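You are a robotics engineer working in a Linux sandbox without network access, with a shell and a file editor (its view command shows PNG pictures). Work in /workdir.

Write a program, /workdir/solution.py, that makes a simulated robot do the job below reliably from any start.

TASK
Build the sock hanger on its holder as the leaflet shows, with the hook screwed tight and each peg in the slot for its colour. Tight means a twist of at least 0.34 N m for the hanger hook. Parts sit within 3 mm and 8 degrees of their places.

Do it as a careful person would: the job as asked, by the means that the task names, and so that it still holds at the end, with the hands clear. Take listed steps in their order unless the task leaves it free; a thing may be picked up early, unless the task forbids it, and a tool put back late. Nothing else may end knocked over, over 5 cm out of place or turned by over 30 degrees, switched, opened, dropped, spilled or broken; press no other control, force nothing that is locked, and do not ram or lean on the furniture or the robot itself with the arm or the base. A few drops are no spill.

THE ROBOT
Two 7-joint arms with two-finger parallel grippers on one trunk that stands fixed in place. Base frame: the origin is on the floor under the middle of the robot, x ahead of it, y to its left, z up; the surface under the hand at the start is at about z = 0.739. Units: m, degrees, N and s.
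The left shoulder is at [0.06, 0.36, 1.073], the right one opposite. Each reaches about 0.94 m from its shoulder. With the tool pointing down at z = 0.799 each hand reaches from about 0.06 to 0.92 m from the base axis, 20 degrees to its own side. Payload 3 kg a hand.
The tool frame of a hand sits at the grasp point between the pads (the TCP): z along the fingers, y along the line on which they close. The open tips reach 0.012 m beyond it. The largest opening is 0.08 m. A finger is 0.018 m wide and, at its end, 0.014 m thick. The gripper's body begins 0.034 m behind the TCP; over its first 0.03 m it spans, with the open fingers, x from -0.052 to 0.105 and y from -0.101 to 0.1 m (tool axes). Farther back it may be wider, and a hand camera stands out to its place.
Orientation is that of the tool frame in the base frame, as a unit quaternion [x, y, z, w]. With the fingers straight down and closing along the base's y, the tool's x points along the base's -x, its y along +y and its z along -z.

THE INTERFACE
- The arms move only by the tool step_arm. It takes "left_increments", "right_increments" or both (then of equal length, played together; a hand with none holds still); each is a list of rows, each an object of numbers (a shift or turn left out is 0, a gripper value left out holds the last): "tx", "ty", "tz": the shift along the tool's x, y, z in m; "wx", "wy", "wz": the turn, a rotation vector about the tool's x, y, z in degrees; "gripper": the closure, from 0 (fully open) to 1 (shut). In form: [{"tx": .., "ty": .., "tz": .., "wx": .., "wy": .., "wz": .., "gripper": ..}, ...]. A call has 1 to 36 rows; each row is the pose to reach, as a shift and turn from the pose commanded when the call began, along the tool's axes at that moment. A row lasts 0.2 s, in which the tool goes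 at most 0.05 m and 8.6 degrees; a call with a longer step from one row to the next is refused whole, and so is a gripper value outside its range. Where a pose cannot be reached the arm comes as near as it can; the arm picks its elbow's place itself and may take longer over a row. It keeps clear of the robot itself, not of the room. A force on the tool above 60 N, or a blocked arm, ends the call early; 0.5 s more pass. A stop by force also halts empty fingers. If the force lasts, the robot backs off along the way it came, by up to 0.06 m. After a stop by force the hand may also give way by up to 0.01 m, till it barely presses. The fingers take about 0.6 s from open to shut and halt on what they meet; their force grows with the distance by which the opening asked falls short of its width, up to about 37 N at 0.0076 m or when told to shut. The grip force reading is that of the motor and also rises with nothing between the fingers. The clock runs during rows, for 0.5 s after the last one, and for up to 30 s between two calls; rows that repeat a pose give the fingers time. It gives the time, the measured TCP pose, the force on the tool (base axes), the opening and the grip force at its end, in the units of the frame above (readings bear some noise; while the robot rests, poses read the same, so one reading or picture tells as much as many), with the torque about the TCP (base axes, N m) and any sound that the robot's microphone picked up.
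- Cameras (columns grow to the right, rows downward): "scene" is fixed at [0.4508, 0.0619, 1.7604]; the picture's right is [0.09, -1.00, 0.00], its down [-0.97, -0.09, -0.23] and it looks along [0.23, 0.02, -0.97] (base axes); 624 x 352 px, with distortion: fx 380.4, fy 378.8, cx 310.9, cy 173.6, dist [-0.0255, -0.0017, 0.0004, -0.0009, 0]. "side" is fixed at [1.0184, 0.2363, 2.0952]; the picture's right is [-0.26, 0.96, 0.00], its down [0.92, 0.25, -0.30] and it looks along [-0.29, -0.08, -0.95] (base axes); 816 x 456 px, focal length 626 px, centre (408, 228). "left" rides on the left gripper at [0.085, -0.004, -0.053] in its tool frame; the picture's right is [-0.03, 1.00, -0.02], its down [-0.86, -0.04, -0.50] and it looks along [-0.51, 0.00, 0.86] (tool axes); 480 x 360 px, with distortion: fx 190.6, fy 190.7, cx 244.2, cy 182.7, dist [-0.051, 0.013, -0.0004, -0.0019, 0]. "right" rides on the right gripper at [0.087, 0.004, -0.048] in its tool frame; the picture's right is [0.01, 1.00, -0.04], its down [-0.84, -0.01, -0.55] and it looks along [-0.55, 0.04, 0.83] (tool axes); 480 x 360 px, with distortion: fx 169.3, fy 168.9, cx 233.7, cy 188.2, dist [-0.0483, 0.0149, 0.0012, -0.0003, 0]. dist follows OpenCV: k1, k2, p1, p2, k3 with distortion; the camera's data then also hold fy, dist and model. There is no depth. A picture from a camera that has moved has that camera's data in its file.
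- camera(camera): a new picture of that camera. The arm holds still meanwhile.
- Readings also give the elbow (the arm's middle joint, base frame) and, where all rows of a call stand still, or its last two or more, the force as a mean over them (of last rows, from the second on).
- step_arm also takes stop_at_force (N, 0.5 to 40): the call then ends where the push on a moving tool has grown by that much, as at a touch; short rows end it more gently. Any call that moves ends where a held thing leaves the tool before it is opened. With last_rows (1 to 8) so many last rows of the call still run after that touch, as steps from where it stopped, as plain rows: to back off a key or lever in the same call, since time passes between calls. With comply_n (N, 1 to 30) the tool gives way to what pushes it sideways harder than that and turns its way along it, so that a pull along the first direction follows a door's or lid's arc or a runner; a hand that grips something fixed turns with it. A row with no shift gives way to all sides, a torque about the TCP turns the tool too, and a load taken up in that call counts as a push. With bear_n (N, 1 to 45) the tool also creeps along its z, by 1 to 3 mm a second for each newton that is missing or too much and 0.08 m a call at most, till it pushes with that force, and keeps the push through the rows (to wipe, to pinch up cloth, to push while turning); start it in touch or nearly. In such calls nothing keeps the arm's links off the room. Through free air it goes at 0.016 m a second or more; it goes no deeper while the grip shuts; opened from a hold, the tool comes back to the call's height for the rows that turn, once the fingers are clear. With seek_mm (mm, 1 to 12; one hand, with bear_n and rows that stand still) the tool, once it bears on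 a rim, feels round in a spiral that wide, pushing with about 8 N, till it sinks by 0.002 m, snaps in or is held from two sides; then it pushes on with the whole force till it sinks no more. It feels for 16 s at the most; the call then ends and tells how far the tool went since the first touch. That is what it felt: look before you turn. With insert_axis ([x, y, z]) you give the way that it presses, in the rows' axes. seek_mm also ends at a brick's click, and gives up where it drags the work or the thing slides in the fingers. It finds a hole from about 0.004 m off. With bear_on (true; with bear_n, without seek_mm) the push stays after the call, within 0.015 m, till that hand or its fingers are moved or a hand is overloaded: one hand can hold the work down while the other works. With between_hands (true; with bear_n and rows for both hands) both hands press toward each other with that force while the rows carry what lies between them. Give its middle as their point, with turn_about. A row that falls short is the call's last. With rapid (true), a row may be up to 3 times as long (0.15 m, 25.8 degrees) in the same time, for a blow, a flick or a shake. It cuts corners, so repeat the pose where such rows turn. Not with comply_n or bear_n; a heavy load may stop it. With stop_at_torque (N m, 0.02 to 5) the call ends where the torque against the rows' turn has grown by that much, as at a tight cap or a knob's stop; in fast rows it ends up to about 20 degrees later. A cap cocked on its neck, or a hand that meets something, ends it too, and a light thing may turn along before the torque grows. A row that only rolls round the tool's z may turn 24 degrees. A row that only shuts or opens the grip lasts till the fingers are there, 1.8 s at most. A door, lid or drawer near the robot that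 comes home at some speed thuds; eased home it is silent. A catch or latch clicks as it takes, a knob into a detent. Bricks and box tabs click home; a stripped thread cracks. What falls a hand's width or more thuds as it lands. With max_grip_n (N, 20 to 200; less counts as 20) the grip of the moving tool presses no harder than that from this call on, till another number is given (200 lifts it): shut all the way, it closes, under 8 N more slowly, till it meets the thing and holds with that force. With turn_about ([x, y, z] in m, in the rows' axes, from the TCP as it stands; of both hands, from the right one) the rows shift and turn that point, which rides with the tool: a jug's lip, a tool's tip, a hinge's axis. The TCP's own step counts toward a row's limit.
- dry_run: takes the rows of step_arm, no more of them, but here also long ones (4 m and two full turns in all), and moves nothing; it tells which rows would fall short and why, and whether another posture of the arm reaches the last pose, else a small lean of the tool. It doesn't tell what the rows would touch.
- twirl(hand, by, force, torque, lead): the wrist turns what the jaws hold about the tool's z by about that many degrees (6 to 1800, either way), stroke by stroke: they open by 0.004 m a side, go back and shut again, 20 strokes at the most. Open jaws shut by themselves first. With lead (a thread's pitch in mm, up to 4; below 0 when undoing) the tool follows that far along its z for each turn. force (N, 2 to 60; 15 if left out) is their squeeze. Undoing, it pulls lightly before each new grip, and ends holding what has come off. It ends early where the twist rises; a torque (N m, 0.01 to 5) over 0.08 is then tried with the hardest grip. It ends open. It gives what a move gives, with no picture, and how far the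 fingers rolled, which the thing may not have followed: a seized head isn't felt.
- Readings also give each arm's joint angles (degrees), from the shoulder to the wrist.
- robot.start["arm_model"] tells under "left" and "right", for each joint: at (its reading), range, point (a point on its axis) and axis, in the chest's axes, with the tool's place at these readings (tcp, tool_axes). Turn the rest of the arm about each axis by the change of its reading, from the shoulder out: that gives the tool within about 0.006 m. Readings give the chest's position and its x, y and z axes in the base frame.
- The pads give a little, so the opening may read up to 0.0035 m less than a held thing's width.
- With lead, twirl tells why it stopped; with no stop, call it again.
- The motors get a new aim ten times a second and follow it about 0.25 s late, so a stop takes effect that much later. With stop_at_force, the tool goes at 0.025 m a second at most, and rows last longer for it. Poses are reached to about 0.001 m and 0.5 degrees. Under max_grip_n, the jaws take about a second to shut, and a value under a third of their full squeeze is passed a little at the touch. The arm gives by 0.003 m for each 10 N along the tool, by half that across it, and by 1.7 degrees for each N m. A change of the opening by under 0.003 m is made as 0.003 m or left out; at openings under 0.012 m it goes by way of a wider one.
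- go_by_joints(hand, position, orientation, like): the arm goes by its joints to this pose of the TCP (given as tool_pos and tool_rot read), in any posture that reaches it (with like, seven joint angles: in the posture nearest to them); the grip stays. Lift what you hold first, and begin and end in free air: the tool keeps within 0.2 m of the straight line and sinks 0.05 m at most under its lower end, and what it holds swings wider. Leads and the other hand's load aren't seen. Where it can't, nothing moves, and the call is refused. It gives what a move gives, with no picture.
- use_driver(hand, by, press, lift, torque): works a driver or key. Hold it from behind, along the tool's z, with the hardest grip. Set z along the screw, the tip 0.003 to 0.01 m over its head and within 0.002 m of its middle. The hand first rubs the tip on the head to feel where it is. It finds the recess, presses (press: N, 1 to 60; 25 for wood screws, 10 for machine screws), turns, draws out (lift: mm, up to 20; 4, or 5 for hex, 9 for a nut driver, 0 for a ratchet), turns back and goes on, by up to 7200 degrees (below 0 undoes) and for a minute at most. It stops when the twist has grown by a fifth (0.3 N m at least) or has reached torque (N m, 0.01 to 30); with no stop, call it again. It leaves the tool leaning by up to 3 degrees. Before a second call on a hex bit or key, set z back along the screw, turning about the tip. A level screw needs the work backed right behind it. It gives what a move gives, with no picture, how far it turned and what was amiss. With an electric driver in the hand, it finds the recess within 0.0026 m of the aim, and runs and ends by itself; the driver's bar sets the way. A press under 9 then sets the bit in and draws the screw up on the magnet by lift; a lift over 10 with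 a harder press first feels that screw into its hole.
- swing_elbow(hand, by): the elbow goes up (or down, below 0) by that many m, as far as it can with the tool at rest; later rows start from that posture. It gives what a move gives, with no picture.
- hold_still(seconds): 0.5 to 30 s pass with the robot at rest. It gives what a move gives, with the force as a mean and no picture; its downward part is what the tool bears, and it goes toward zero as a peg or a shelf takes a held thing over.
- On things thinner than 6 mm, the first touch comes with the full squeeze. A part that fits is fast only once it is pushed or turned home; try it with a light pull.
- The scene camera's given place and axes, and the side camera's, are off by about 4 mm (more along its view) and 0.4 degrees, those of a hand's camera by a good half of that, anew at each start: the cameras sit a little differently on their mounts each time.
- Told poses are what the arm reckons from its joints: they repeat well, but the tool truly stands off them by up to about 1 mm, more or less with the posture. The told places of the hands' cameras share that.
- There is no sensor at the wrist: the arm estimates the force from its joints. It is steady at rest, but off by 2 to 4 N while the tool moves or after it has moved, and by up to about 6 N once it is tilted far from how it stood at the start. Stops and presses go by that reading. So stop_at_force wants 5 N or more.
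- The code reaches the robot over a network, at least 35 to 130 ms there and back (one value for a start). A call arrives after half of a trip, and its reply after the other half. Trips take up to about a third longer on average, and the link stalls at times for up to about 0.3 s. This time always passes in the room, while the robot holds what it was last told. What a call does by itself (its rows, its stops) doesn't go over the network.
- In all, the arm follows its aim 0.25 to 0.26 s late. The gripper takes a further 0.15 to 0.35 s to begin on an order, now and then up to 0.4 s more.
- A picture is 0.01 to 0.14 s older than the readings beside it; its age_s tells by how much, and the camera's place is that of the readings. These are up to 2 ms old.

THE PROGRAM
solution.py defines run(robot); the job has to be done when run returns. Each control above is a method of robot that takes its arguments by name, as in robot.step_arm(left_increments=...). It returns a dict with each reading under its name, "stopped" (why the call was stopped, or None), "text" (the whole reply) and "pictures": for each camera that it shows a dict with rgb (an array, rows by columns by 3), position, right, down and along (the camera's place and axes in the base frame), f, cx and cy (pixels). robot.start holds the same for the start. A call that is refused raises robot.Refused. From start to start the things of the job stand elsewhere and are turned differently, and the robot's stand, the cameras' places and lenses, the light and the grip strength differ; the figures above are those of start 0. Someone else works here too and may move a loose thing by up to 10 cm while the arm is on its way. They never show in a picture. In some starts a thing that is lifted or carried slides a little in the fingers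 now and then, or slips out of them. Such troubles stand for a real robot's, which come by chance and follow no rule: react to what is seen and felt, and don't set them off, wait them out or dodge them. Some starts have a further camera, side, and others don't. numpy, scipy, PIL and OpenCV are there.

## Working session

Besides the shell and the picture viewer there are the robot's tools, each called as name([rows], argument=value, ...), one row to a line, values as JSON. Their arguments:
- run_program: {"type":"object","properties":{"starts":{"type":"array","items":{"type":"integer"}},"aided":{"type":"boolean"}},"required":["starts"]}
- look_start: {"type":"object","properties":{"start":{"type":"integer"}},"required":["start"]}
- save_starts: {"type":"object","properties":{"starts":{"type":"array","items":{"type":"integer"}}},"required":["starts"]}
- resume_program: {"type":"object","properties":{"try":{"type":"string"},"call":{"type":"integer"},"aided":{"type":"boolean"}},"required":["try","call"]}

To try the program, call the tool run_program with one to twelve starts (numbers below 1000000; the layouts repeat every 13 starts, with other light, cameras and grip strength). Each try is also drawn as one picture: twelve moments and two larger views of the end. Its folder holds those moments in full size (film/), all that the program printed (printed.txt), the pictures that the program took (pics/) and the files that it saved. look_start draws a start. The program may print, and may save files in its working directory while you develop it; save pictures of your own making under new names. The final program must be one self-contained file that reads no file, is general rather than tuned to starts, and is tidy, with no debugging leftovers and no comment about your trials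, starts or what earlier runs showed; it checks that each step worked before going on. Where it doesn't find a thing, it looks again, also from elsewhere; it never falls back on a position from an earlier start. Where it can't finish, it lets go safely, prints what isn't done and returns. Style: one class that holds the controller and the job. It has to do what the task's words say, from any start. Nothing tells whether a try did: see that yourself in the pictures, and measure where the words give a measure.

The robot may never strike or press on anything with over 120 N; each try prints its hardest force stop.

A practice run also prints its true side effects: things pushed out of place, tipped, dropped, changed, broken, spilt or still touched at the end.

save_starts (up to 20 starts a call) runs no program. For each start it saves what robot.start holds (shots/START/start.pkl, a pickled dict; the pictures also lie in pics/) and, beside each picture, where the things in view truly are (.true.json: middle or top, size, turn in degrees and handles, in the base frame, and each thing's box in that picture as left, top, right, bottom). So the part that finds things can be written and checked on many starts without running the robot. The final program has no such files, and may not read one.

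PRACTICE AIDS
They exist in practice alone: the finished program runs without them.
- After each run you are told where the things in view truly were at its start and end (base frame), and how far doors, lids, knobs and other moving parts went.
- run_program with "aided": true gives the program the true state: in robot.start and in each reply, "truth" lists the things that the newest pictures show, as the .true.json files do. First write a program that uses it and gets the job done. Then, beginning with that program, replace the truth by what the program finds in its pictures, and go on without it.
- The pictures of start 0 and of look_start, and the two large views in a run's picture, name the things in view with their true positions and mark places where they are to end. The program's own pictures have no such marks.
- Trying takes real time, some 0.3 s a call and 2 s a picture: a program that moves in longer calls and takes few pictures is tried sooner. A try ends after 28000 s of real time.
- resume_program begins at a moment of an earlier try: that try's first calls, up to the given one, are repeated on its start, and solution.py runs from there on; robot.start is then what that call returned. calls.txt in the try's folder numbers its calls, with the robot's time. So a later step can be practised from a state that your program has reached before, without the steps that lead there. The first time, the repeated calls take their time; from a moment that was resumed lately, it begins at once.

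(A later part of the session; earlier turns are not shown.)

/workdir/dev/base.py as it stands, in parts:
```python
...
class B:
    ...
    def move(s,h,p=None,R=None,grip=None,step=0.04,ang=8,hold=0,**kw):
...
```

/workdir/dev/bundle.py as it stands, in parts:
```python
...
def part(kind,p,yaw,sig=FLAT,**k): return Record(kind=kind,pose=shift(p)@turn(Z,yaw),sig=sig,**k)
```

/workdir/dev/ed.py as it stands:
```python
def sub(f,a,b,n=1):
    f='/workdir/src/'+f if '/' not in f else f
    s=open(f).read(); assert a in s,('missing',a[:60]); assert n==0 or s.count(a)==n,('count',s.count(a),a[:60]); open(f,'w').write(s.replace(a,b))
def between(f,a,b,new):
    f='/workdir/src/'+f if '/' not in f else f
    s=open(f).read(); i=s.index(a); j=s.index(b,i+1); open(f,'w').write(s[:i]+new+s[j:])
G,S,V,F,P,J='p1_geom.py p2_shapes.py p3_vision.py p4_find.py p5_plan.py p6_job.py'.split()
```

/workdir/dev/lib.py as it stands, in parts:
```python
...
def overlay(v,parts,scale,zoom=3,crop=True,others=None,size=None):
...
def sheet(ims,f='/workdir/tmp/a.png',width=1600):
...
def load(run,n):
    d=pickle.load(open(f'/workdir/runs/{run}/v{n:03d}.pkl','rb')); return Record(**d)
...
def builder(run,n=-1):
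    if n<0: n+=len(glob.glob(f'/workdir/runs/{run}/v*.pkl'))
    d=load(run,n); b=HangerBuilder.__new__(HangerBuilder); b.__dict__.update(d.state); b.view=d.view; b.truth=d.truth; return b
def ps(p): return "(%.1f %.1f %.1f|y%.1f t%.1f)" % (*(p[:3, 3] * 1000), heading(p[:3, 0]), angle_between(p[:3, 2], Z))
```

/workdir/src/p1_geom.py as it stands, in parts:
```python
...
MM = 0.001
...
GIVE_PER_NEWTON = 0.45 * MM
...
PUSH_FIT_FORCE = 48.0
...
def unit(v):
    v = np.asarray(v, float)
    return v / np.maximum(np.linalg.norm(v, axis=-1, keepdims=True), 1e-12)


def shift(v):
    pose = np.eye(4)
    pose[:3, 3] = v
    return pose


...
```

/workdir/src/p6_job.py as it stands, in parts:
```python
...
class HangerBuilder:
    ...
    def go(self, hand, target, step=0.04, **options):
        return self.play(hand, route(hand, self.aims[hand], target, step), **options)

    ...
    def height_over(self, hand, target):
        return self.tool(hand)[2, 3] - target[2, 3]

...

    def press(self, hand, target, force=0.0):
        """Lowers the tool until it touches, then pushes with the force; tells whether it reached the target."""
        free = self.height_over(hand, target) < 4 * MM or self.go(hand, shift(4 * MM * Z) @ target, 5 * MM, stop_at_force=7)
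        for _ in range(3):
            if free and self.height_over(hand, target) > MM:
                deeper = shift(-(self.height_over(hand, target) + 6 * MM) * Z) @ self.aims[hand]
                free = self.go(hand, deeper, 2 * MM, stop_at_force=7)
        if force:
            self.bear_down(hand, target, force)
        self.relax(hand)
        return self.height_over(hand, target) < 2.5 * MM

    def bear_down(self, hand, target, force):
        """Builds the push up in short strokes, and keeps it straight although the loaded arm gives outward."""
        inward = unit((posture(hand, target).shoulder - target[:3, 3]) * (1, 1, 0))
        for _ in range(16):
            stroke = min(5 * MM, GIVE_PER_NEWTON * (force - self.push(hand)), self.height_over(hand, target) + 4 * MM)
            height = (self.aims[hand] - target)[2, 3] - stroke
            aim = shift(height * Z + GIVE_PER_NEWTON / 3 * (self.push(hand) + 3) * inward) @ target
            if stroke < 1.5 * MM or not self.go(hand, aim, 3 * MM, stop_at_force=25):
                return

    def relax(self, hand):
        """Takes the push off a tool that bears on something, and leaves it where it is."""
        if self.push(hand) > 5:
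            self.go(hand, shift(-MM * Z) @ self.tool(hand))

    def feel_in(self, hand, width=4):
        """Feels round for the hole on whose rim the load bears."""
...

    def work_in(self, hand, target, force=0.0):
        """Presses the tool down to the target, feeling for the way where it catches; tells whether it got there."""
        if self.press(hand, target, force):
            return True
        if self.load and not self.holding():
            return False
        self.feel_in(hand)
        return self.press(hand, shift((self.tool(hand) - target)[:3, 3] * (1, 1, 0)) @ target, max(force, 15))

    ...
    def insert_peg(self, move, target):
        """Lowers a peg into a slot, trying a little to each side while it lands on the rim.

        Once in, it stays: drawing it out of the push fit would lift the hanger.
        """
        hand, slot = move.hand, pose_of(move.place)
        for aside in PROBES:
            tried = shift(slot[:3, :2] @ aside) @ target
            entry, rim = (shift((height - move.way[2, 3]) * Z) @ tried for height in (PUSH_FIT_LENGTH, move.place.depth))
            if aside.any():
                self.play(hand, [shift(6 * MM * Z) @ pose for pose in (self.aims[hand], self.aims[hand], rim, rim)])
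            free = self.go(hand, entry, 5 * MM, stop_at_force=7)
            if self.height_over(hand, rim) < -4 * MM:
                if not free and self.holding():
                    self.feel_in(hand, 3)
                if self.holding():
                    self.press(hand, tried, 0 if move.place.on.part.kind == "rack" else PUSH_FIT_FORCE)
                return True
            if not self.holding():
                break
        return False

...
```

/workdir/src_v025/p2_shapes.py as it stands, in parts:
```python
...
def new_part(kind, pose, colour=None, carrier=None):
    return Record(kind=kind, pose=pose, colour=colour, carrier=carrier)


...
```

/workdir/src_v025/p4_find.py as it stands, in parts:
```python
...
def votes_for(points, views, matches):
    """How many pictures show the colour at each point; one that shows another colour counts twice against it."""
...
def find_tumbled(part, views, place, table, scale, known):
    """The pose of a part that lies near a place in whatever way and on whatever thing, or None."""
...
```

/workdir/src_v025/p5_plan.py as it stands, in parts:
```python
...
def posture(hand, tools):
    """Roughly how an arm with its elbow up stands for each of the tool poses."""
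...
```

```bash
cd /workdir && cat dev/sv.py; cd dev; rm -f ../tmp/a.png; OMP_NUM_THREADS=1 python3 sv.py 026_start24 1 3 14 15 16 17 18 66; cat lib.py | head -70; cat ../src/p4_find.py | awk '/^def colour_spots/,0'
```

```text
"""sv.py RUN zoom n n n ... : saved views with the believed parts drawn (suffix r: raw)"""
from lib import *
ims=[]
for a in sys.argv[3:]:
    d=load(sys.argv[1],int(a.rstrip('r')))
    ims.append(label(overlay(d.view,[] if a.endswith('r') else d.parts,d.scale,float(sys.argv[2]),crop=False),a))
sheet(ims)
import glob,pickle,sys,os,json,time
sys.path.insert(0,'/workdir/dev')
for _f in sorted(glob.glob('/workdir/src/p*.py')): exec(compile(open(_f).read(),_f,'exec'))
np.set_printoptions(precision=4,suppress=True,linewidth=170)
def lview(f,mounts,opening=0.08):
    d=pickle.load(open(f,'rb')); r=d['r']
    st=pickle.load(open('/workdir/shots/%s/start.pkl'%f.split('_start')[1].split('/')[0],'rb'))
    v=make_view(d)
    for h in HANDS:
        if st['pictures'][h]['f']==d['f']:
            T=shift(st[h+'_tool_pos']); T[:3,:3]=Rotation.from_quat(st[h+'_tool_rot']).as_matrix()
            v=make_view(d,h,v.told@inverse(make_view(st['pictures'][h]).told)@T,opening,mounts.setdefault(h,np.eye(4)))
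    v.r=r; v.name=f; return v
def overlay(v,parts,scale,zoom=3,crop=True,others=None,size=None):
    im=cv2.resize(v.rgb,None,fx=zoom,fy=zoom,interpolation=cv2.INTER_CUBIC); allp=[]
    for p in parts:
        P,T,_=outline(p,v,scale,parts if others is None else others)
        if len(P)==0: continue
        o,s,_=find_edges(v,P,T,3); px=(project(v,P)[0]+0.5)*zoom-0.5; allp.append(px)
        for q,a,b in zip(px,o,s): cv2.circle(im,tuple(np.round(q).astype(int)),1,(0,255,0) if abs(a)<0.7 and b>3 else (255,0,0),-1)
    if crop and allp:
        px=np.vstack(allp); lo=np.maximum(px.min(0)-12*zoom,0).astype(int); hi=(px.max(0)+12*zoom).astype(int)
        im=im[lo[1]:hi[1],lo[0]:hi[0]]
    if size and max(im.shape[:2])>size: k=size/max(im.shape[:2]); im=cv2.resize(im,None,fx=k,fy=k,interpolation=cv2.INTER_AREA)
    return im[::-1,::-1].copy() if v.hand else im
def sheet(ims,f='/workdir/tmp/a.png',width=1600):
    rows=[[]]
    for i in ims:
        if rows[-1] and sum(j.shape[1]+3 for j in rows[-1])+i.shape[1]>width: rows.append([])
        rows[-1].append(i)
    rs=[]
    for r in rows:
        H=max(i.shape[0] for i in r); rs.append(np.hstack([np.pad(i,((0,H-i.shape[0]),(0,3),(0,0))) for i in r]))
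    W=max(i.shape[1] for i in rs)
    cv2.imwrite(f,np.vstack([np.pad(i,((0,3),(0,W-i.shape[1]),(0,0))) for i in rs])[...,::-1])
def label(im,t):
    im=np.ascontiguousarray(im); cv2.putText(im,str(t),(3,13),0,0.42,(0,0,0),3); cv2.putText(im,str(t),(3,13),0,0.42,(255,255,0),1); return im
def load(run,n):
    d=pickle.load(open(f'/workdir/runs/{run}/v{n:03d}.pkl','rb')); return Record(**d)
def survey_views(run,count=13):
    st=load(run,count+1).state
    V=[load(run,n).view for n in range(count)]
    for v in V: v.mount=st['mounts'][v.hand]; v.balance=st['balances'][v.hand]
    return V,Record(**st)
def builder(run,n=-1):
    if n<0: n+=len(glob.glob(f'/workdir/runs/{run}/v*.pkl'))
    d=load(run,n); b=HangerBuilder.__new__(HangerBuilder); b.__dict__.update(d.state); b.view=d.view; b.truth=d.truth; return b
def ps(p): return "(%.1f %.1f %.1f|y%.1f t%.1f)" % (*(p[:3, 3] * 1000), heading(p[:3, 0]), angle_between(p[:3, 2], Z))
def colour_spots(colour, views, near, ground, scale, known):
    """Places on or over the ground where several pictures show a colour that known things don't explain."""
    matches = [evidence(view, colour, near[2], scale, known) for view in views]
    for view, match in zip(views, matches):
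        if colour == "white" and match.max() > 0:
            match[match > 0] *= depth_in(ground, on_level(view, np.argwhere(match > 0)[:, ::-1], near[2]) * (1, 1, 0))
    grid = np.array([level_grid(near[2] + z * MM, 6 * MM) for z in range(6, 125, 7)])
    mass = ndimage.gaussian_filter((votes_for(grid, views, matches) - 1).clip(0, 2), 2)
    promises, places = mass * (mass > 0.005) / (0.15 + np.linalg.norm(grid - near, axis=-1)), []
    while promises.any() and len(places) < 12:
        places.append(grid[np.unravel_index(promises.argmax(), promises.shape)])
        promises[np.linalg.norm((grid - places[-1]) * (1, 1, 0.5), axis=-1) < 0.07] = 0
    return places


def tumbled_guesses(kind, views, matches, place, table, scale):
    """Poses of any tilt near a place in which a part keeps within the colour in all pictures, by random climbs."""
    cell, random = 3 * MM, np.random.default_rng(len(views))
    corner = np.r_[place[:2] - 50 * cell, table - 2 * cell]
    grid = corner + cell * np.moveaxis(np.indices((101, 101, 64)), 0, -1)
    votes = ndimage.gaussian_filter(np.where(grid[..., 2] < table, -2, votes_for(grid, views, matches).clip(-2)), 0.7)
    points = scale * inner_points(kind)

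    def scores_of(turns, middles):
        cells = np.int32((points @ turns.transpose(0, 2, 1) + middles[:, None] - corner) / cell + 0.5)
        return votes[tuple(cells.clip(0, np.array(votes.shape) - 1).T)].mean(0)

    chances = np.exp(2 * votes - (np.linalg.norm(grid - place, axis=-1) / 0.05) ** 2).ravel()
    middles = random.choice(grid.reshape(-1, 3), 3000, p=chances / chances.sum())
    turns = Rotation.from_quat(random.normal(size=(3000, 4))).as_matrix()
    scores = scores_of(turns, middles)
    for size in np.geomspace(1, 0.1, 70):
        new_turns = Rotation.from_rotvec(random.normal(0, 0.4 * size, middles.shape)).as_matrix() @ turns
        new_middles = middles + random.normal(0, 0.008 * size, middles.shape)
        new_scores = scores_of(new_turns, new_middles)
        better = new_scores > scores
        turns[better], middles[better], scores[better] = new_turns[better], new_middles[better], new_scores[better]
        best = np.argsort(-scores)[:int(0.97 * len(scores))]
        turns, middles, scores = turns[best], middles[best], scores[best]
    poses = [shift(middle) @ turn(rotation_of(axes)) @ shift(-scale * model(kind).middle) for axes, middle in zip(turns, middles)]
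    return unlike_poses(kind, poses, 20, 30)


def find_tumbled(part, views, place, table, scale, known):
    """The pose of a part that lies near a place in whatever way and on whatever thing, or None."""
    def best_of(poses):
        return best_match([new_part(part.kind, pose) for pose in poses], views, matches, table, scale, known, tumbled=True)

    matches = [evidence(view, part.colour, table, scale, known) for view in views]
    middle, (axis, yaws) = scale * model(part.kind).middle, (X, (0, 180)) if part.kind == "arm" else (Z, (0,))
    best = best_of(tumbled_guesses(part.kind, views, matches, place, table, scale))
    best = best_of(best.pose @ shift(middle) @ turn(axis, roll) @ turn(Z, yaw) @ shift(-middle)
                   for roll, yaw in product(range(0, 360, 30), yaws))
    best = best_of(look_alikes(best))
    if best.share < 0.6 or best.cover < 0.35:
        return None
    return levelled(best.pose) if is_upright(best) else best.pose


def holder_guesses(views):
    starts = [start for lift in (-0.008, 0, 0.008) for start in search_upright(
        [new_part("holder", np.eye(4))], views, TABLE_HEIGHT + lift, 1.0, 2)]
    return [pose for _, pose in sorted(starts, key=lambda start: -start[0])[:3]]


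def fit_holder(poses, views):
    """The holder fitted from the best of some guessed poses, with the kit's scale and the cameras' mounts."""
    results = []
    for pose in poses:
        holder = new_part("holder", pose)
        mounts = {hand: np.eye(4) for hand in HANDS}
        copies = [Record(**{**vars(view), "mount": mounts[view.hand]}) for view in views]
        result = fit([holder], copies, 1.0, (10, 10, 10, 0, 0, 5), (7, 6, 5, 4, 3, 3, 2, 2, 2), calibrate=True)
        results.append(Record(holder=holder, mounts=mounts, **vars(result)))
    return max(results, key=lambda result: result.share)


def rack_places(rack_pose, scale):
    return [rack_pose @ shift(scale * MM * np.array([i * SIZE.rack_pitch, j * SIZE.rack_row, SIZE.rack_top]))
            for i, j in product((-1, 0, 1), (-0.5, 0.5))]


def rack_matches(body, views, table, scale):
    """The poses in which the pictures show a rack with its pegs, the best first."""
    def moved(pose):
        return [new_part(part.kind, pose @ inverse(body[0].pose) @ part.pose) for part in body]

    matches = []
    for _, pose in search_upright(moved(np.eye(4)), views, table, scale, 5):
        chosen = best_views(views, apply(pose, 0.06 * Z), [], scale)
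        for trial in (moved(pose @ shift(n * scale * MM * SIZE.rack_pitch * X)) for n in (-1, 0, 1)):
            matches.append((fit(trial, chosen, scale, (5, 5, 0, 0, 0, 4), (6, 4, 3, 2, 2)).share, trial[0].pose))
    return [pose for share, pose in sorted(matches, key=lambda match: -match[0]) if share > 0.55]


def find_racks(views, table, scale):
    """Up to two racks, each followed by its six pegs."""
    def loaded(pose):
        rack = new_part("rack", pose)
        return [rack] + [new_part("peg", place, carrier=rack) for place in rack_places(pose, scale)]

    poses = rack_matches(loaded(np.eye(4)), views, table, scale)
    poses = poses[:1] + [pose for pose in poses if gap(pose, poses[0])[0] > 0.095][:1]
    return [part for pose in poses for part in loaded(pose)]


def refind_rack(body, views, table, scale, known):
    """Finds a rack with its pegs again after it has been moved; tells whether it did."""
    was = body[0].pose
    taken = [part.pose for part in known if part.kind == "rack" and part is not body[0]]
    for pose in rack_matches(body, views, table, scale):
        if all(gap(pose, other)[0] > 0.08 for other in taken):
            motion = min(twins("rack", pose), key=lambda twin: gap(twin, was)[1]) @ inverse(was)
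            for part in body:
                part.pose = motion @ part.pose
            return True
    return False


def measure_held(part, view, scale, others):
    """The pose in the tool of a part between the fingers; it may have slid or turned on the pads."""
    best = 0.45, part.pose
    for x, z, pitch in sorted(product((0, -6, 6), (0, -4, 5), (0, -10, 10, -20, 20)), key=np.linalg.norm):
        trial = new_part(part.kind, view.tool @ shift(MM * (x * X + z * Z)) @ turn(Y, pitch) @ inverse(view.tool) @ part.pose)
        result = fit([trial], [view], scale, (1.5, 0.5, 1.5, 0.05, 3, 0.1), (6, 4, 3, 2, 2), others, view.tool)
        if result.share > best[0] + 0.05:
            best = result.share, trial.pose
        if best[0] > 0.7:
            break
    return inverse(view.tool) @ best[1]


def find_leaflet(views, table, scale, known):
    """The leaflet, found as a white sheet of its width that stands on the table, or None."""
    half, lean = SIZE.sheet_width / 2, turn(Y, SIZE.sheet_lean)
    across = np.linspace(12 - half, half - 12, 9)
    inside = [(0, y, 10) for y in across] + [(0, side * (half - 12), z) for side in (-1, 1) for z in (30, 60, 90)]
    outside = [(0, y, -12) for y in across] + [(0, side * (half + 14), z) for side in (-1, 1) for z in (10, 30, 50)]
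    poses = np.array([shift((x, y, table)) @ turned for turned in [turn(Z, yaw) @ lean for yaw in range(-18, 19, 3)]
                      for x in np.arange(0.76, 1.14, 0.01) for y in np.arange(-0.4, 0.5, 0.015)])
    points = placed(poses, MM * np.array(inside + outside))
    total, count = 0, 0.5
    for view in views:
        pixels, shown = project(view, points)
        total, count = total + shown * sample(evidence(view, "white", table, scale, known), pixels), count + shown
    scores = (total / count) @ np.repeat((1, -1), len(inside)) / (2 * len(inside))
    leaflet = new_part("leaflet", poses[scores.argmax()])
    fit([leaflet], views, 1.0, (20, 20, 0, 0, 0, 4), (6, 5, 4, 3, 2), known, leaflet.pose @ inverse(lean))
    return leaflet if scores.max() > 0.3 else None


def table_top(parts, centre, scale):
    """A map of where the table surely is: between the things that stand on it, and to the sides of its centre."""
    points = [apply(part.pose, scale * model(part.kind).points) for part in parts] + [centre + TABLE_SIDES]
    ground = np.zeros(np.int32(cells_of(AREA[1])), np.uint8)
    return cv2.fillConvexPoly(ground, cv2.convexHull(np.int32(cells_of(np.vstack(points))[:, ::-1])), 1)


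def colour_at(views, point):
    """The white-balanced colour of a point in the nearest view that shows it, or None."""
    patch = point + 2 * MM * np.array([X, Y, -X, -Y, 0 * X])
    for view in sorted(views, key=lambda view: np.linalg.norm(camera_of(view)[:3, 3] - point)):
        if in_sight(view, patch, [], 1.0).all():
            return np.median(sample(view.rgb, project(view, patch)[0]), axis=0) * view.balance
    return None


def tint_of(rgb):
    logs = np.log(np.asarray(rgb) + 4.0)
    return logs - logs.mean(-1, keepdims=True)


def nearest_colour(rgb):
    """The peg colour that a sample shows, or None if it is too pale."""
    strength, name = max((tint_of(rgb) @ unit(tint), name) for name, tint in PEG_TINTS.items())
    return name if strength > 0.15 else None


def share_out_colours(samples):
    """Names the colours of samples that hold equally many of each peg colour."""
    tints = tint_of(samples)
    names = list(PEG_TINTS) * (len(samples) // len(PEG_TINTS))
    wanted = np.array([PEG_TINTS[name] for name in names])
    costs = np.linalg.norm((tints - tints.mean(0))[:, None] - (wanted - wanted.mean(0)), axis=-1) ** 2
    return [names[n] for n in linear_sum_assignment(costs)[1]]


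def read_plan(view, leaflet):
    """The pegs' colours from the hub outward in the leaflet's view from above, or None."""
    sideways, upward = np.meshgrid(np.arange(-110, 111), np.arange(-55, 76))
    sheet = PLAN_VIEW + MM * np.stack([0 * upward, sideways, upward], -1)
    flat = np.float32(sample(view.rgb, project(view, apply(leaflet.pose, sheet))[0]))
    tints = tint_of(flat) - np.median(tint_of(flat[:, 70:150]), axis=(0, 1))
    teal = cv2.GaussianBlur(tints[..., 1] - tints[..., 0], (0, 0), 6) * (np.abs(sideways) < 45) * (np.abs(upward) < 20)
    hub = np.array(np.unravel_index(teal.argmax(), teal.shape)[::-1])
    diagonals = unit(list(product((-1, 1), repeat=2)))
    radii = (SIZE.hub_hole_at - SIZE.tenon_at + SIZE.slot_first + SIZE.slot_pitch * np.arange(3))[:, None, None]
    tints, readings = cv2.GaussianBlur(np.float32(tints), (0, 0), 1.5), []
    for size, order in product(np.arange(0.34, 0.45, 0.005), permutations(PEG_TINTS)):
        dots = sample(tints, hub + size * radii * diagonals).mean(1)
        wanted = np.array([PEG_TINTS[name] for name in order])
        readings.append((np.sum(dots * unit(wanted - wanted.mean(0))), order))
    score, order = max(readings)
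    return order if teal.max() > 0.2 and score > 0.2 else None
```

View /workdir/tmp/a.png

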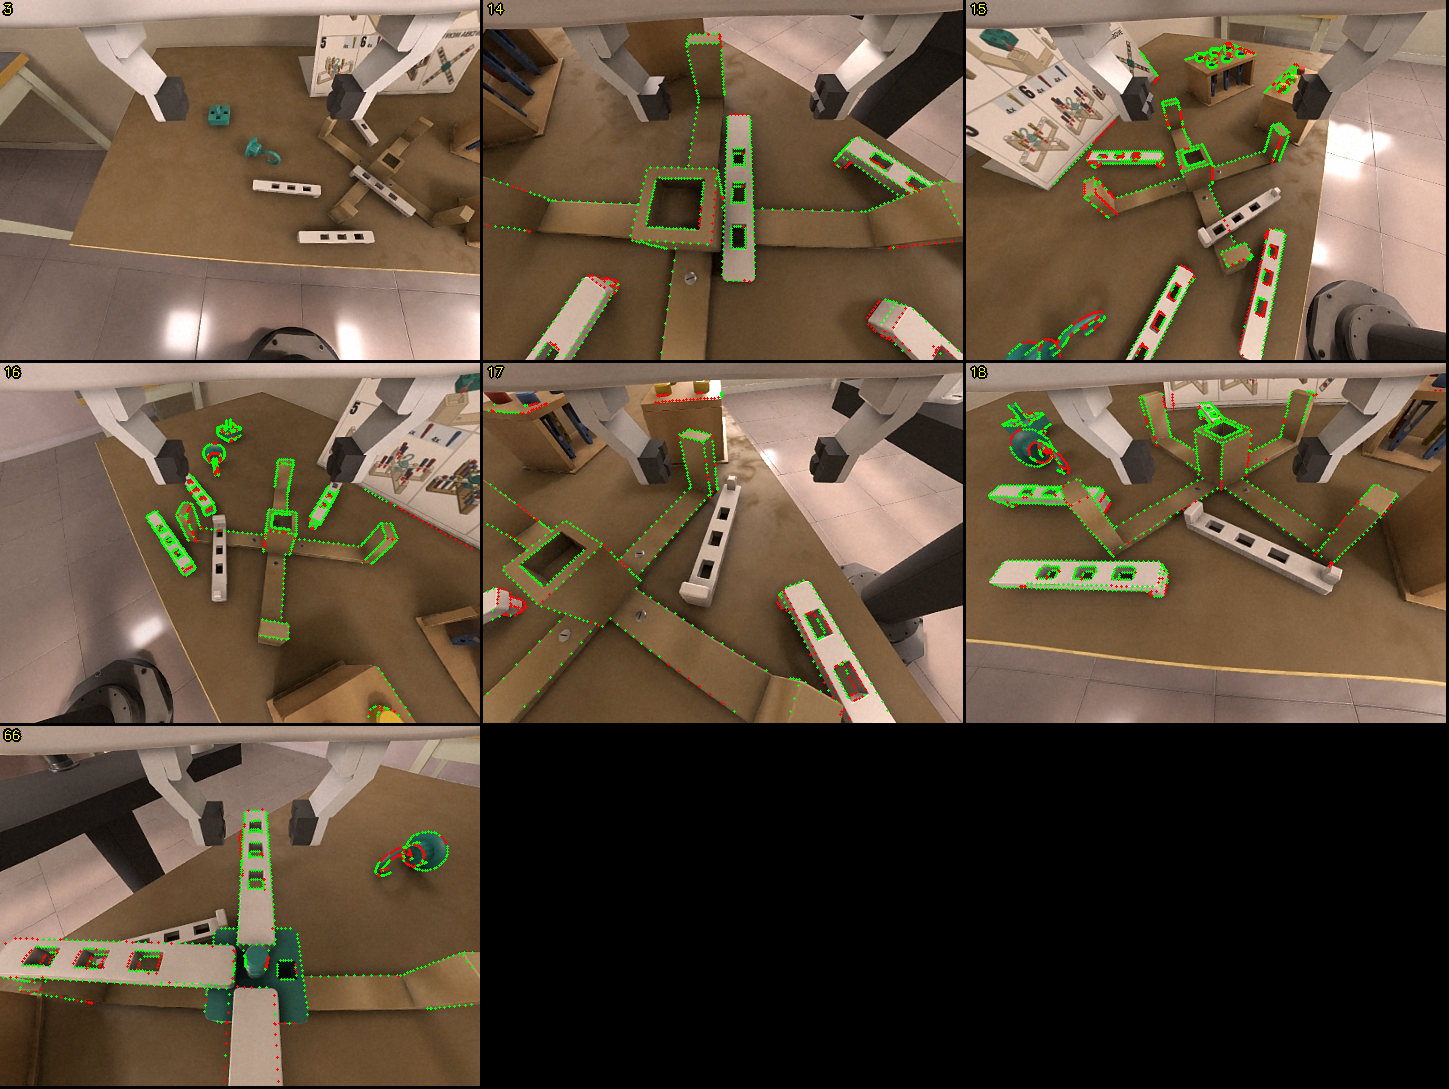

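```bash
cd /workdir/dev && awk '/^def colour_spots/{exit} {print}' ../src/p4_find.py; cat > t1.py <<'EOF'
from lib import *
run='026_start24'
b=builder(run,19)
for n in range(15,100):
    try: d=load(run,n)
    except: break
    T=[(x['centre'],x.get('yaw'),x['tilt']) for x in d.truth or [] if 'arm' in x['name'] and x['tilt']>100]
    if n<22 or n%10==0: print(n,T)
V=[load(run,n).view for n in (17,18,19)]
_bm=best_match
def best_match(*a,**k):
    r=_bm(*a,**k); print(ps(r.pose),r.share,r.cover); global last; last=r; return r
import lib; lib.best_match=best_match
p=find_tumbled(new_part('arm',np.eye(4),'white'),V,np.array([.616,-.07,.7453]),b.table,b.scale,b.parts)
sheet([overlay(v,[last],b.scale,2.5) for v in V])
EOF
rm -f ../tmp/a.png; OMP_NUM_THREADS=1 python3 t1.py; grep -n "look_at\|^ *overview\|search" ../runs/026_start24/log.txt | tail -32 | cut -c1-90 | grep -v " 110$\|0.16 0$"
```

```text
# ---------------------------------------------------------------------- finding things

def white_balance(pictures):
    pixels = np.vstack([rgb[::2, ::2].reshape(-1, 3) for rgb in pictures]).astype(np.float32)
    pixels = pixels[pixels.max(1) < 250]
    white = np.median(pixels[pixels.min(1) >= np.percentile(pixels.min(1), 96)], axis=0)
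    return white.mean() / white


def ramp(values, zero, one):
    return np.clip((values - zero) / (one - zero), 0, 1)


def colour_match(rgb, colour):
    """How well white-balanced pixels match a colour of the kit, from 0 to 1."""
    red, green, blue = np.moveaxis(np.log(rgb + 4), -1, 0)
    if colour == "teal":
        return ramp(green - red, 0.1, 0.35) * ramp(blue - green, 0.22, 0.12) * ramp(blue - green, -0.5, -0.3)
    if colour == "blue":
        return ramp(blue - red, 0.1, 0.35) * ramp(blue - green, 0.08, 0.2)
    if colour == "red":
        return ramp(red - green, 0.55, 0.8)
    if colour == "yellow":
        return ramp(green - blue, 0.5, 0.75) * ramp(red - green, 0.36, 0.22)
    return ramp(rgb.min(-1) / (rgb.max(-1) + 1), 0.62, 0.8)


def colour_map(view, colour, table):
    rgb = cv2.GaussianBlur(np.float32(view.rgb * view.balance), (0, 0), 0.6)
    match = colour_match(rgb, colour)
    pixels, shown = project(view, level_grid(table, 0.02)[8:-10])
    if shown.any():
        ground = np.median(sample(rgb, pixels)[shown], axis=0)
        if colour == "white":
            match *= ramp(rgb.min(-1) / ground.min(), 1.15, 1.6)
        elif colour_match(ground, colour) > 0.1:
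            match *= ramp(rgb.max(-1) / ground.max(), 1.15, 1.5)
    return match.astype(np.float32)


def level_grid(height, cell):
    x, y = np.meshgrid(*(np.arange(low, high, cell) for low, high in AREA.T), indexing="ij")
    return np.stack([x, y, np.full_like(x, height)], -1)


def edge_field(views, height, cell):
    """Edge directions on a level plane, as doubled-angle vectors averaged over the views."""
    grid = level_grid(height, cell)
    total, count = np.zeros(grid.shape[:2] + (2,), np.float32), np.full(grid.shape[:2], 0.05, np.float32)
    for view in views:
        pixels, shown = project(view, grid)
        flat = np.log(sample(view.rgb, pixels) + np.float32(20))
        dx, dy = (cv2.Sobel(flat, -1, *order) / 8 for order in ((0, 1), (1, 0)))
        field = np.stack([(dx * dx - dy * dy).sum(-1), 2 * (dx * dy).sum(-1)], -1)
        weight = shown * unit(camera_of(view)[:3, 3] - grid)[..., 2] ** 6
        total += field * (weight / ((dx * dx + dy * dy).sum(-1) + 0.04 ** 2))[..., None]
        count += weight
    return cv2.GaussianBlur(total / count[..., None], (0, 0), 1.2)


def search_upright(body, views, table, scale, count, cell=2 * MM):
    """The likeliest poses of parts that stand on the table, by their level edges: (score, pose)."""
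    points, tangents = [], []
    for part in body:
        shape = model(part.kind)
        on_top = shape.normals_a[:, 2] + shape.normals_b[:, 2] > 0.9
        points.append(apply(part.pose, scale * (shape.points + shape.radii[:, None]
                                                * (shape.normals_a + shape.normals_b))[on_top]))
        tangents.append(shape.tangents[on_top])
    points, tangents = np.vstack(points), np.vstack(tangents)
    upper = points[:, 2] > (points[:, 2].min() + points[:, 2].max()) / 2
    layers = [(layer, edge_field(views, table + points[layer, 2].mean(), cell)) for layer in (upper, ~upper)]
    half = int(np.linalg.norm(points[:, :2], axis=1).max() / cell) + 2
    yaws = np.arange(0, 360 / SYMMETRY[body[0].kind], 200 / half)
    scores = np.zeros((len(yaws),) + layers[0][1].shape[:2], np.float32)
    for (number, yaw), (layer, field) in product(enumerate(yaws), layers):
        cells = np.round(apply(turn(Z, yaw), points[layer])[:, :2] / cell).astype(int) + half
        doubled = 2 * (np.arctan2(tangents[layer, 1], tangents[layer, 0]) + np.radians(yaw + 90))
        for channel, values in enumerate((np.cos(doubled), np.sin(doubled))):
            kernel = np.zeros((2 * half + 1,) * 2, np.float32)
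            np.add.at(kernel, tuple(cells.T), values / len(points))
            scores[number] += cv2.filter2D(field[..., channel], -1, kernel, borderType=cv2.BORDER_CONSTANT)
    best, found = scores.max(0), []
    for _ in range(count):
        i, j = np.unravel_index(best.argmax(), best.shape)
        place = np.r_[AREA[0] + cell * np.array([i, j]), table]
        found.append((best[i, j], shift(place) @ turn(Z, yaws[scores[:, i, j].argmax()])))
        best[max(i - 12, 0):i + 13, max(j - 12, 0):j + 13] = -1
    return found


def silhouette(kind, pose, view, scale):
    """The part's filled outline in a picture, cropped, with the crop's first pixel."""
    shape = model(kind)
    pixels = project(view, apply(pose, scale * shape.corners))[0].clip(-200, 1000)
    corner = np.floor(pixels.min(0)).astype(int)
    mask = np.zeros(np.ceil(pixels.max(0) - corner).astype(int)[::-1] + 1, np.uint8)
    for piece in np.split(np.int32(16 * (pixels - corner)), shape.piece_ends):
        cv2.fillConvexPoly(mask, cv2.convexHull(piece), 1, shift=4)
    return mask, corner


def crop(image, corner, size):
    """A window of an image, zero where it lies outside."""
    return cv2.warpAffine(image, np.float32([[1, 0, -corner[0]], [0, 1, -corner[1]]]),
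                          (int(size[0]), int(size[1])), flags=cv2.INTER_NEAREST)


def evidence(view, colour, table, scale, known):
    """Per pixel: 1 where the colour shows, -1 where it doesn't, 0 where known things cover it."""
    match = 2 * colour_map(view, colour, table) - 1
    for part in known:
        if project(view, apply(part.pose, scale * model(part.kind).corners))[1].any():
            mask, corner = silhouette(part.kind, part.pose, view, scale)
            covered = cv2.dilate(crop(mask, -corner, match.shape[::-1]), np.ones((3, 3))) > 0
            may_show = part.kind in ("holder", "rack") or part.colour not in (colour, None)
            match[covered] = match[covered].clip(-0.1, 1 if may_show else 0)
    for box in grown(finger_boxes(view.opening), 3 * MM) if view.tool is not None else ():
        pixels = project(view, apply(view.tool, list(product(*box.T))))[0]
        cv2.fillConvexPoly(match, cv2.convexHull(np.int32(pixels)), 0)
    return match


def patches(view, match, table, smallest, largest):
    """The patches of a colour on the table whose areas (mm^2) are in range: (promise, place)."""
    _, labels, stats, centres = cv2.connectedComponentsWithStats(np.uint8(match > 0.2))
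    places = on_level(view, centres, table + 0.015)
    local = apply(inverse(camera_of(view)), places)
    areas = stats[:, 4] * (local[:, 2] / MM / view.focal[0]) ** 2 * unit(local)[:, 2]
    inside = (places[:, :2] > AREA[0]).all(1) & (places[:, :2] < AREA[1]).all(1)
    whole = (stats[:, :2] > 0).all(1) & (stats[:, :2] + stats[:, 2:4] < match.shape[::-1]).all(1)
    promises = whole + np.bincount(labels.ravel(), match.ravel()) / stats[:, 4] * areas / (areas + 2 * smallest)
    return [(promises[n], places[n]) for n in range(1, len(areas)) if inside[n] and smallest < areas[n] < largest]


def silhouette_score(part, views, matches, scale):
    """The evidence under the part's outline, and the outline's area."""
    score = area = 0
    for view, match in zip(views, matches):
        mask, corner = silhouette(part.kind, part.pose, view, scale)
        under = crop(match, corner, mask.shape[::-1]) * mask
        score, area = score + under.sum(), area + np.abs(under).sum()
    return score, max(area, 1)


def guesses(kind, view, match, place, table, scale, count):
    """The resting poses near a place whose outlines cover the evidence best."""
    margin = int(0.05 * view.focal[0] / np.linalg.norm(camera_of(view)[:3, 3] - place))
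    found = []
    for rest, yaw in product(rests(kind), range(0, 360, 6 if kind == "arm" else 12)):
        part = new_part(kind, shift([*place[:2], table]) @ turn(Z, yaw) @ scaled(rest, scale))
        mask, corner = silhouette(kind, part.pose, view, scale)
        window = crop(match, corner - margin, np.array(mask.shape[::-1]) + 2 * margin)
        _, score, _, at = cv2.minMaxLoc(cv2.matchTemplate(window, np.float32(mask), cv2.TM_CCORR))
        middle = middle_of(part, scale)
        moved = on_level(view, project(view, middle)[0] + at - margin, middle[2])[0]
        found.append((score, shift(moved - middle) @ part.pose))
    return unlike_poses(kind, [pose for _, pose in sorted(found, key=lambda entry: -entry[0])], 40, count)


def unlike_poses(kind, poses, angle, count):
    """The first so many poses that are turned from each other by more than an angle."""
    chosen = []
    for pose in poses:
        if len(chosen) < count and all(gap(twin, other)[1] > angle for twin in twins(kind, pose) for other in chosen):
            chosen.append(pose)
    return chosen


def twins(kind, pose):
    """The poses in which a part looks the same."""
    return [pose @ turn(Z, 360 * n / SYMMETRY[kind]) for n in range(SYMMETRY[kind])]


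def look_alikes(part):
    """Poses that a fit can mistake for one another: an arm slid along itself or turned end for end."""
    slides = product((0, 180), (0, -7, 7, -14, 14)) if part.kind == "arm" else [(0, 0)]
    return [part.pose @ turn(Z, yaw) @ shift(x * MM * X) for yaw, x in slides]


def best_match(candidates, views, matches, table, scale, known, tumbled=False):
    """Fits each of the guessed parts to the pictures, and gives the one that explains them best."""
    heights = relief(known, table, scale)[1]
    for part in candidates:
        lean = 8 if tumbled or part.kind == "hook" else 0
        fit([part], views, scale, (10, 10, 5 if tumbled else 0.3, lean, lean, 10), (5, 4, 3), known)
        result = fit([part], views, scale, (3, 3, 1, lean, lean, 5), (3, 2, 2), known)
        score, area = silhouette_score(part, views, matches, scale)
        part.share = result.share * (result.count > 30 and lowest_of(part, scale) > table - 5 * MM)
        part.cover = score / area
        floats = depth_in(heights, apply(part.pose, scale * part_points(part.kind))).max() < -5 * MM
        part.merit = max(score, 0) * part.share ** 2 * (0.4 if floats else 1.2 if is_upright(part) else 1)
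    return max(candidates, key=lambda part: part.merit)


def identify(kinds, views, matches, place, table, scale, known):
    """The part that best explains the patch at a place, or None."""
    best = best_match([new_part(kind, pose) for kind in kinds for view, match in zip(views[:2], matches)
                       for pose in guesses(kind, view, match, place, table, scale, 6)], views, matches, table, scale, known)
    best = best_match([new_part(best.kind, pose) for pose in look_alikes(best)], views, matches, table, scale, known)
    if best.share < 0.55 or best.cover < 0.3:
        return None
    if is_upright(best):
        best.pose = levelled(shift((table - best.pose[2, 3]) * Z) @ best.pose)
    return best


def find_loose(kinds, colour, views, table, scale, known):
    """Looks for loose parts of one colour, at most one for each entry of kinds."""
    kinds, found, tried = list(kinds), [], []
    while kinds:
        matches = {id(view): evidence(view, colour, table, scale, known + found) for view in views}
        seeds = [seed for view in views
                 for seed in patches(view, matches[id(view)], table, 450, 14000)]
        part = None
        for _, place in sorted(seeds, key=lambda seed: -seed[0]):
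            if sum(np.linalg.norm(place - other) < 0.03 for other in tried) > 1 or len(tried) > 20:
                continue
            chosen = best_views(views, place, known, scale)
            shown = [matches[id(view)] for view in chosen]
            there = [crop(match, project(view, place)[0] - 12, (25, 25)).max() > 0.5 for view, match in zip(chosen, shown)]
            if np.mean(there) > 0.6:
                part = identify(sorted(set(kinds)), chosen, shown, place, table, scale, known + found)
                if part is not None:
                    break
                tried.append(place)
        if part is None:
            break
        part.colour = colour
        found.append(part)
        kinds.remove(part.kind)
    return found


def votes_for(points, views, matches):
    """How many pictures show the colour at each point; one that shows another colour counts twice against it."""
    votes = 0
    for view, match in zip(views, matches):
        pixels, shown = project(view, points)
        votes += shown * sample(np.minimum(match, 2 * match), pixels)
    return votes


15 [([0.639, -0.035, 0.756], 55.0, 176)]
16 [([0.639, -0.035, 0.756], 55.0, 176)]
17 [([0.625, -0.101, 0.751], 59.0, 180)]
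18 [([0.625, -0.101, 0.751], 59.0, 180)]
19 [([0.625, -0.101, 0.751], 59.0, 180)]
20 [([0.625, -0.101, 0.751], 59.0, 180)]
21 [([0.625, -0.101, 0.751], 59.0, 180)]
30 [([0.625, -0.101, 0.751], 59.0, 180)]
40 [([0.625, -0.101, 0.751], 59.0, 180)]
50 [([0.625, -0.101, 0.751], 59.0, 180)]
60 [([0.625, -0.101, 0.751], 59.0, 180)]
70 [([0.625, -0.101, 0.751], 59.0, 180)]
(502.4 -139.2 747.5|y-92.6 t58.0) 0.2897196261682243 0.8825838
(502.5 -139.1 747.5|y-92.5 t58.0) 0.28651685393258425 0.8815255
(502.1 -145.9 748.7|y-92.6 t58.3) 0.29423076923076924 0.8725889
326:      =look_at view45 
333:      =look_at view46 
342:      =look_at view47 
343:      look_at [0.508  0.104  0.7943] 0.16 -110
348:      =look_at view48 
354:      =look_at view49 
361:      =look_at view50 
362:      look_at [0.508  0.014  0.8573] 0.16 -110
367:      =look_at view51 
373:      =look_at view52 
380:      =look_at view53 
381:    =search False cpu50.1
439:    look_at [ 0.73   -0.0725  0.8193] 0.22 0 -10
444:    =look_at view57 
620:  search arm/white(730.1 -72.6 739.3|y42.3 t0.0)
621:    look_at [ 0.7301 -0.0726  0.7393] 0.3 -70
627:    =look_at view67 
628:    look_at [ 0.7301 -0.0726  0.7393] 0.3 70
634:    =look_at view68 
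635:    look_at [ 0.64   -0.076   0.7453] 0.16 -110
642:    =look_at view69 
649:    =look_at view70 
657:    =look_at view71 
659:  =search True cpu6.7
```

View /workdir/tmp/a.png

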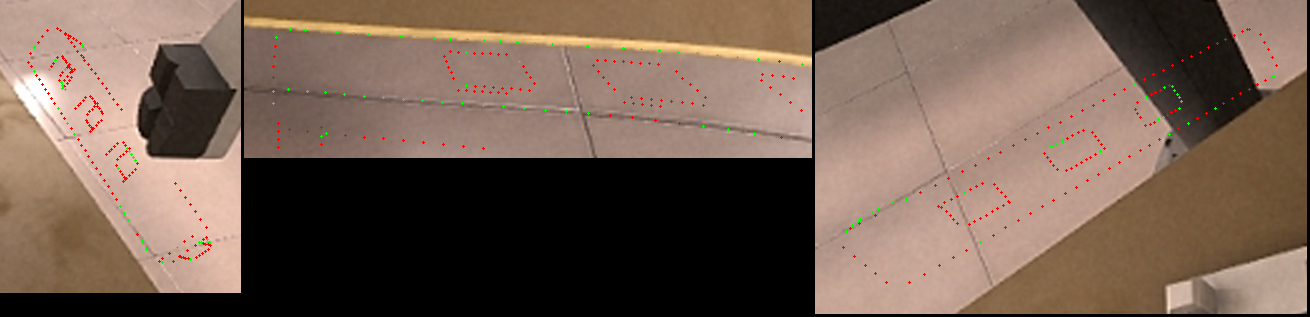

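```bash
cd /workdir && cat > /tmp/e.py <<'EOF'
exec(open('/workdir/dev/ed.py').read())
between(J,"    def bear_down(self","    def relax(self",'''    def bear_down(self, hand, target, force):
        """Builds a push up in short strokes, and keeps it straight although the loaded arm gives outward.

        At the target, a held part only gets somewhat more than it took on the way.
        """
        inward, needed = unit((posture(hand, target).shoulder - target[:3, 3]) * (1, 1, 0)), 0
        for _ in range(16):
            height, push = self.height_over(hand, target), self.push(hand)
            needed = push if height > 2 * MM or self.load is None else needed
            stroke = min(5 * MM, GIVE_PER_NEWTON * (min(force, needed + 17) - push), height + 3 * MM)
            aim = shift(((self.aims[hand] - target)[2, 3] - stroke) * Z + GIVE_PER_NEWTON / 3 * (push + 3) * inward) @ target
            if stroke < 1.5 * MM or not self.go(hand, aim, 3 * MM, stop_at_force=25):
                break
        self.relax(hand)

''')
sub(J,'''        if force:
            self.bear_down(hand, target, force)
        self.relax(hand)
''','''        self.bear_down(hand, target, force)
''')
sub(J,"def press(self, hand, target, force=0.0):","def press(self, hand, target, force=-np.inf):")
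sub(J,"def work_in(self, hand, target, force=0.0):","def work_in(self, hand, target, force=-np.inf):")
sub(J,"then pushes with the force; tells","then pushes if a force is given; tells")
sub(J,'''                    self.press(hand, tried, 0 if move.place.on.part.kind == "rack" else PUSH_FIT_FORCE)
''','''                    short = shift(min(move.way[2, 3], 4 * MM) * Z)
                    self.bear_down(hand, short @ tried, 15 if move.place.on.part.kind == "rack" else PUSH_FIT_FORCE)
''')
sub(F,'''def colour_spots(''','''def slender(votes, cell):
    """Votes on a grid, less those for a volume far bigger than a part, which a pale floor gives."""
    return votes - 2 * ndimage.gaussian_filter(votes.clip(-2, 3), 0.024 / cell).clip(0)


def colour_spots(''')
sub(F,"(votes_for(grid, views, matches) - 1).clip(0, 2), 2)","(slender(votes_for(grid, views, matches), 6 * MM) - 1).clip(0, 2), 2)")
sub(F,"    votes = ndimage.gaussian_filter(np.where(grid[..., 2] < table, -2, votes_for(grid, views, matches).clip(-2)), 0.7)\n",
"    votes = slender(votes_for(grid, views, matches), cell).clip(-2)\n    votes = ndimage.gaussian_filter(np.where(grid[..., 2] < table, -2, votes), 0.7)\n")
EOF
python3 /tmp/e.py; cd dev; sed -i 's/for n in range(15,100):/for n in range(0):/' t1.py; OMP_NUM_THREADS=1 python3 t1.py; ls; grep -l find_tumbled *.py
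```

```text
(625.2 -99.3 763.3|y58.9 t178.6) 0.5541871921182266 0.531332
(625.3 -100.3 761.4|y59.2 t179.7) 0.85875 0.5545806
(625.3 -100.3 761.4|y59.2 t179.7) 0.8525 0.55458444
base.py
bundle.py
c1.py
cam.py
debug.py
drop.py
dry.py
e1.py
e2.py
e3.py
e4.py
ed.py
fin.py
fk.py
h1.py
h2.py
h3.py
h4.py
h5.py
h6.py
h7.py
h8.py
h9.py
lg
lib.py
ln
m1.py
m2.py
m3.py
m4.py
mont.py
ortho.py
setsize.py
sim.py
spin.py
sq.py
sqlog
st
sv.py
t1.py
t2.py
t3.py
t4.py
t5.py
tl.py
tr.py
u1.py
u2.py
u3.py
u4.py
u5.py
u6.py
u7.py
x.py
yaws.py
h9.py
t1.py
u6.py
```

```bash
cd /workdir && sed -i 's/force=-np.inf/force=0.0/' src/p6_job.py && cat dev/u6.py dev/u7.py; ls runs | cut -c1-3 | uniq -c | tail -12; du -sh runs
```

```text
"""u6.py RUN:kind:colour:v,v,v ... free pose finder on saved views"""
from lib import *
ims=[]
_bm=best_match; last=[None]
def best_match(c,*a,**k):
    r=_bm(c,*a,**k); last[0]=r
    if len(c)>10: print('   ',[(round(p.merit),round(p.share,2),round(float(p.cover),2),round(gap(p.pose,r.pose)[1])) for p in sorted(c,key=lambda p:-p.merit) if p is r or min(gap(t,r.pose)[1] for t in twins(p.kind,p.pose))>10][:3],[i for i,p in enumerate(c) if min(gap(t,r.pose)[1] for t in twins(p.kind,p.pose))<6])
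    return r
np.set_printoptions(legacy='1.25'); import lib; lib.best_match=best_match
for a in sys.argv[1:]:
    run,kind,colour,vs=a.split(':'); ns=[int(x) for x in vs.split(',')]
    b=builder(run,ns[-1]); V=[load(run,n).view for n in ns]
    known=[p for p in b.parts if not(p.kind==kind and p.carrier is None and not b.shows_colour(p,V[:2]) and all(p is not s.part for s in b.seats) and project(V[0],p.pose[:3,3])[1]) and not (kind in('hook','hub') and p.kind==kind)]
    t=time.time(); spots=colour_spots(colour,V,table_top(b.parts,b.holder.pose[:3,3],b.scale),b.table,b.scale,known); t1=time.time()-t
    print(a,len(b.parts)-len(known),[tuple((1000*(s-b.table*Z)).round().astype(int)) for s in spots])
    if not spots: continue
    VV=V if len(V)<4 else best_views(V,spots[0],known,b.scale)
    f=find_tumbled(new_part(kind,None,colour),VV,spots[0],b.table,b.scale,known); p=last[0]
    c=b.scale*model(kind).corners; c=apply(p.pose,(c.min(0)+c.max(0))/2); T=[x for x in b.truth or [] if kind in x['name']]
    x=min(T,key=lambda x:np.linalg.norm(x['centre']-c)) if T else None
    print('   ',f is not None,ps(p.pose),'%.2f %.2f'%(p.share,p.cover),x and ((1000*(x['centre']-c)).round(1),x.get('yaw'),x.get('tilt')),'%.1f %.1fs'%(t1,time.time()-t))
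    ims+=[overlay(v,[p],b.scale,4,others=known,size=300) for v in VV]
sheet(ims)
from lib import *
import re
for run in sys.argv[1:]:
    out=[]
    for l in open(f'/workdir/runs/{run}/log.txt'):
        m=re.match(r' *height_in_place peg/\w+\(.*\) (\w+ peg of arm \d) view(\d+)',l)
        if not m: continue
        b=builder(run,int(m[2])); place=[s for s in b.seats if s.name==m[1]][0]; v=b.view
        part=min((p for p in b.parts if p.kind=='peg'),key=lambda p:gap(p.pose,shift(.01*Z)@pose_of(place))[0])
        if gap(part.pose,pose_of(place))[0]>.028: continue
        b.follow(place.on,[v]); w=pose_of(place)
        x=min((x for x in b.truth if 'peg' in x['name']),key=lambda x:np.linalg.norm(x['centre'][:2]-w[:2,3]))
        ok=b.refit([part],[v],(.3,.3,2,2,2,0),[shift(z*MM*Z)@w for z in range(0,30,4)],-5*MM*Z)
        out.append('%s/%.1f%s'%(x['tilt'],angle_between(part.pose[:3,2],Z),'' if ok else '!')+'(%.1f)'%((part.pose[2,3]-w[2,3])*1000))
    print(run,' '.join(out))
      1 014
     12 015
      1 016
      6 018
      6 019
      8 020
      1 021
      1 022
     10 023
     10 024
     10 025
      8 026
9.0G	runs
```

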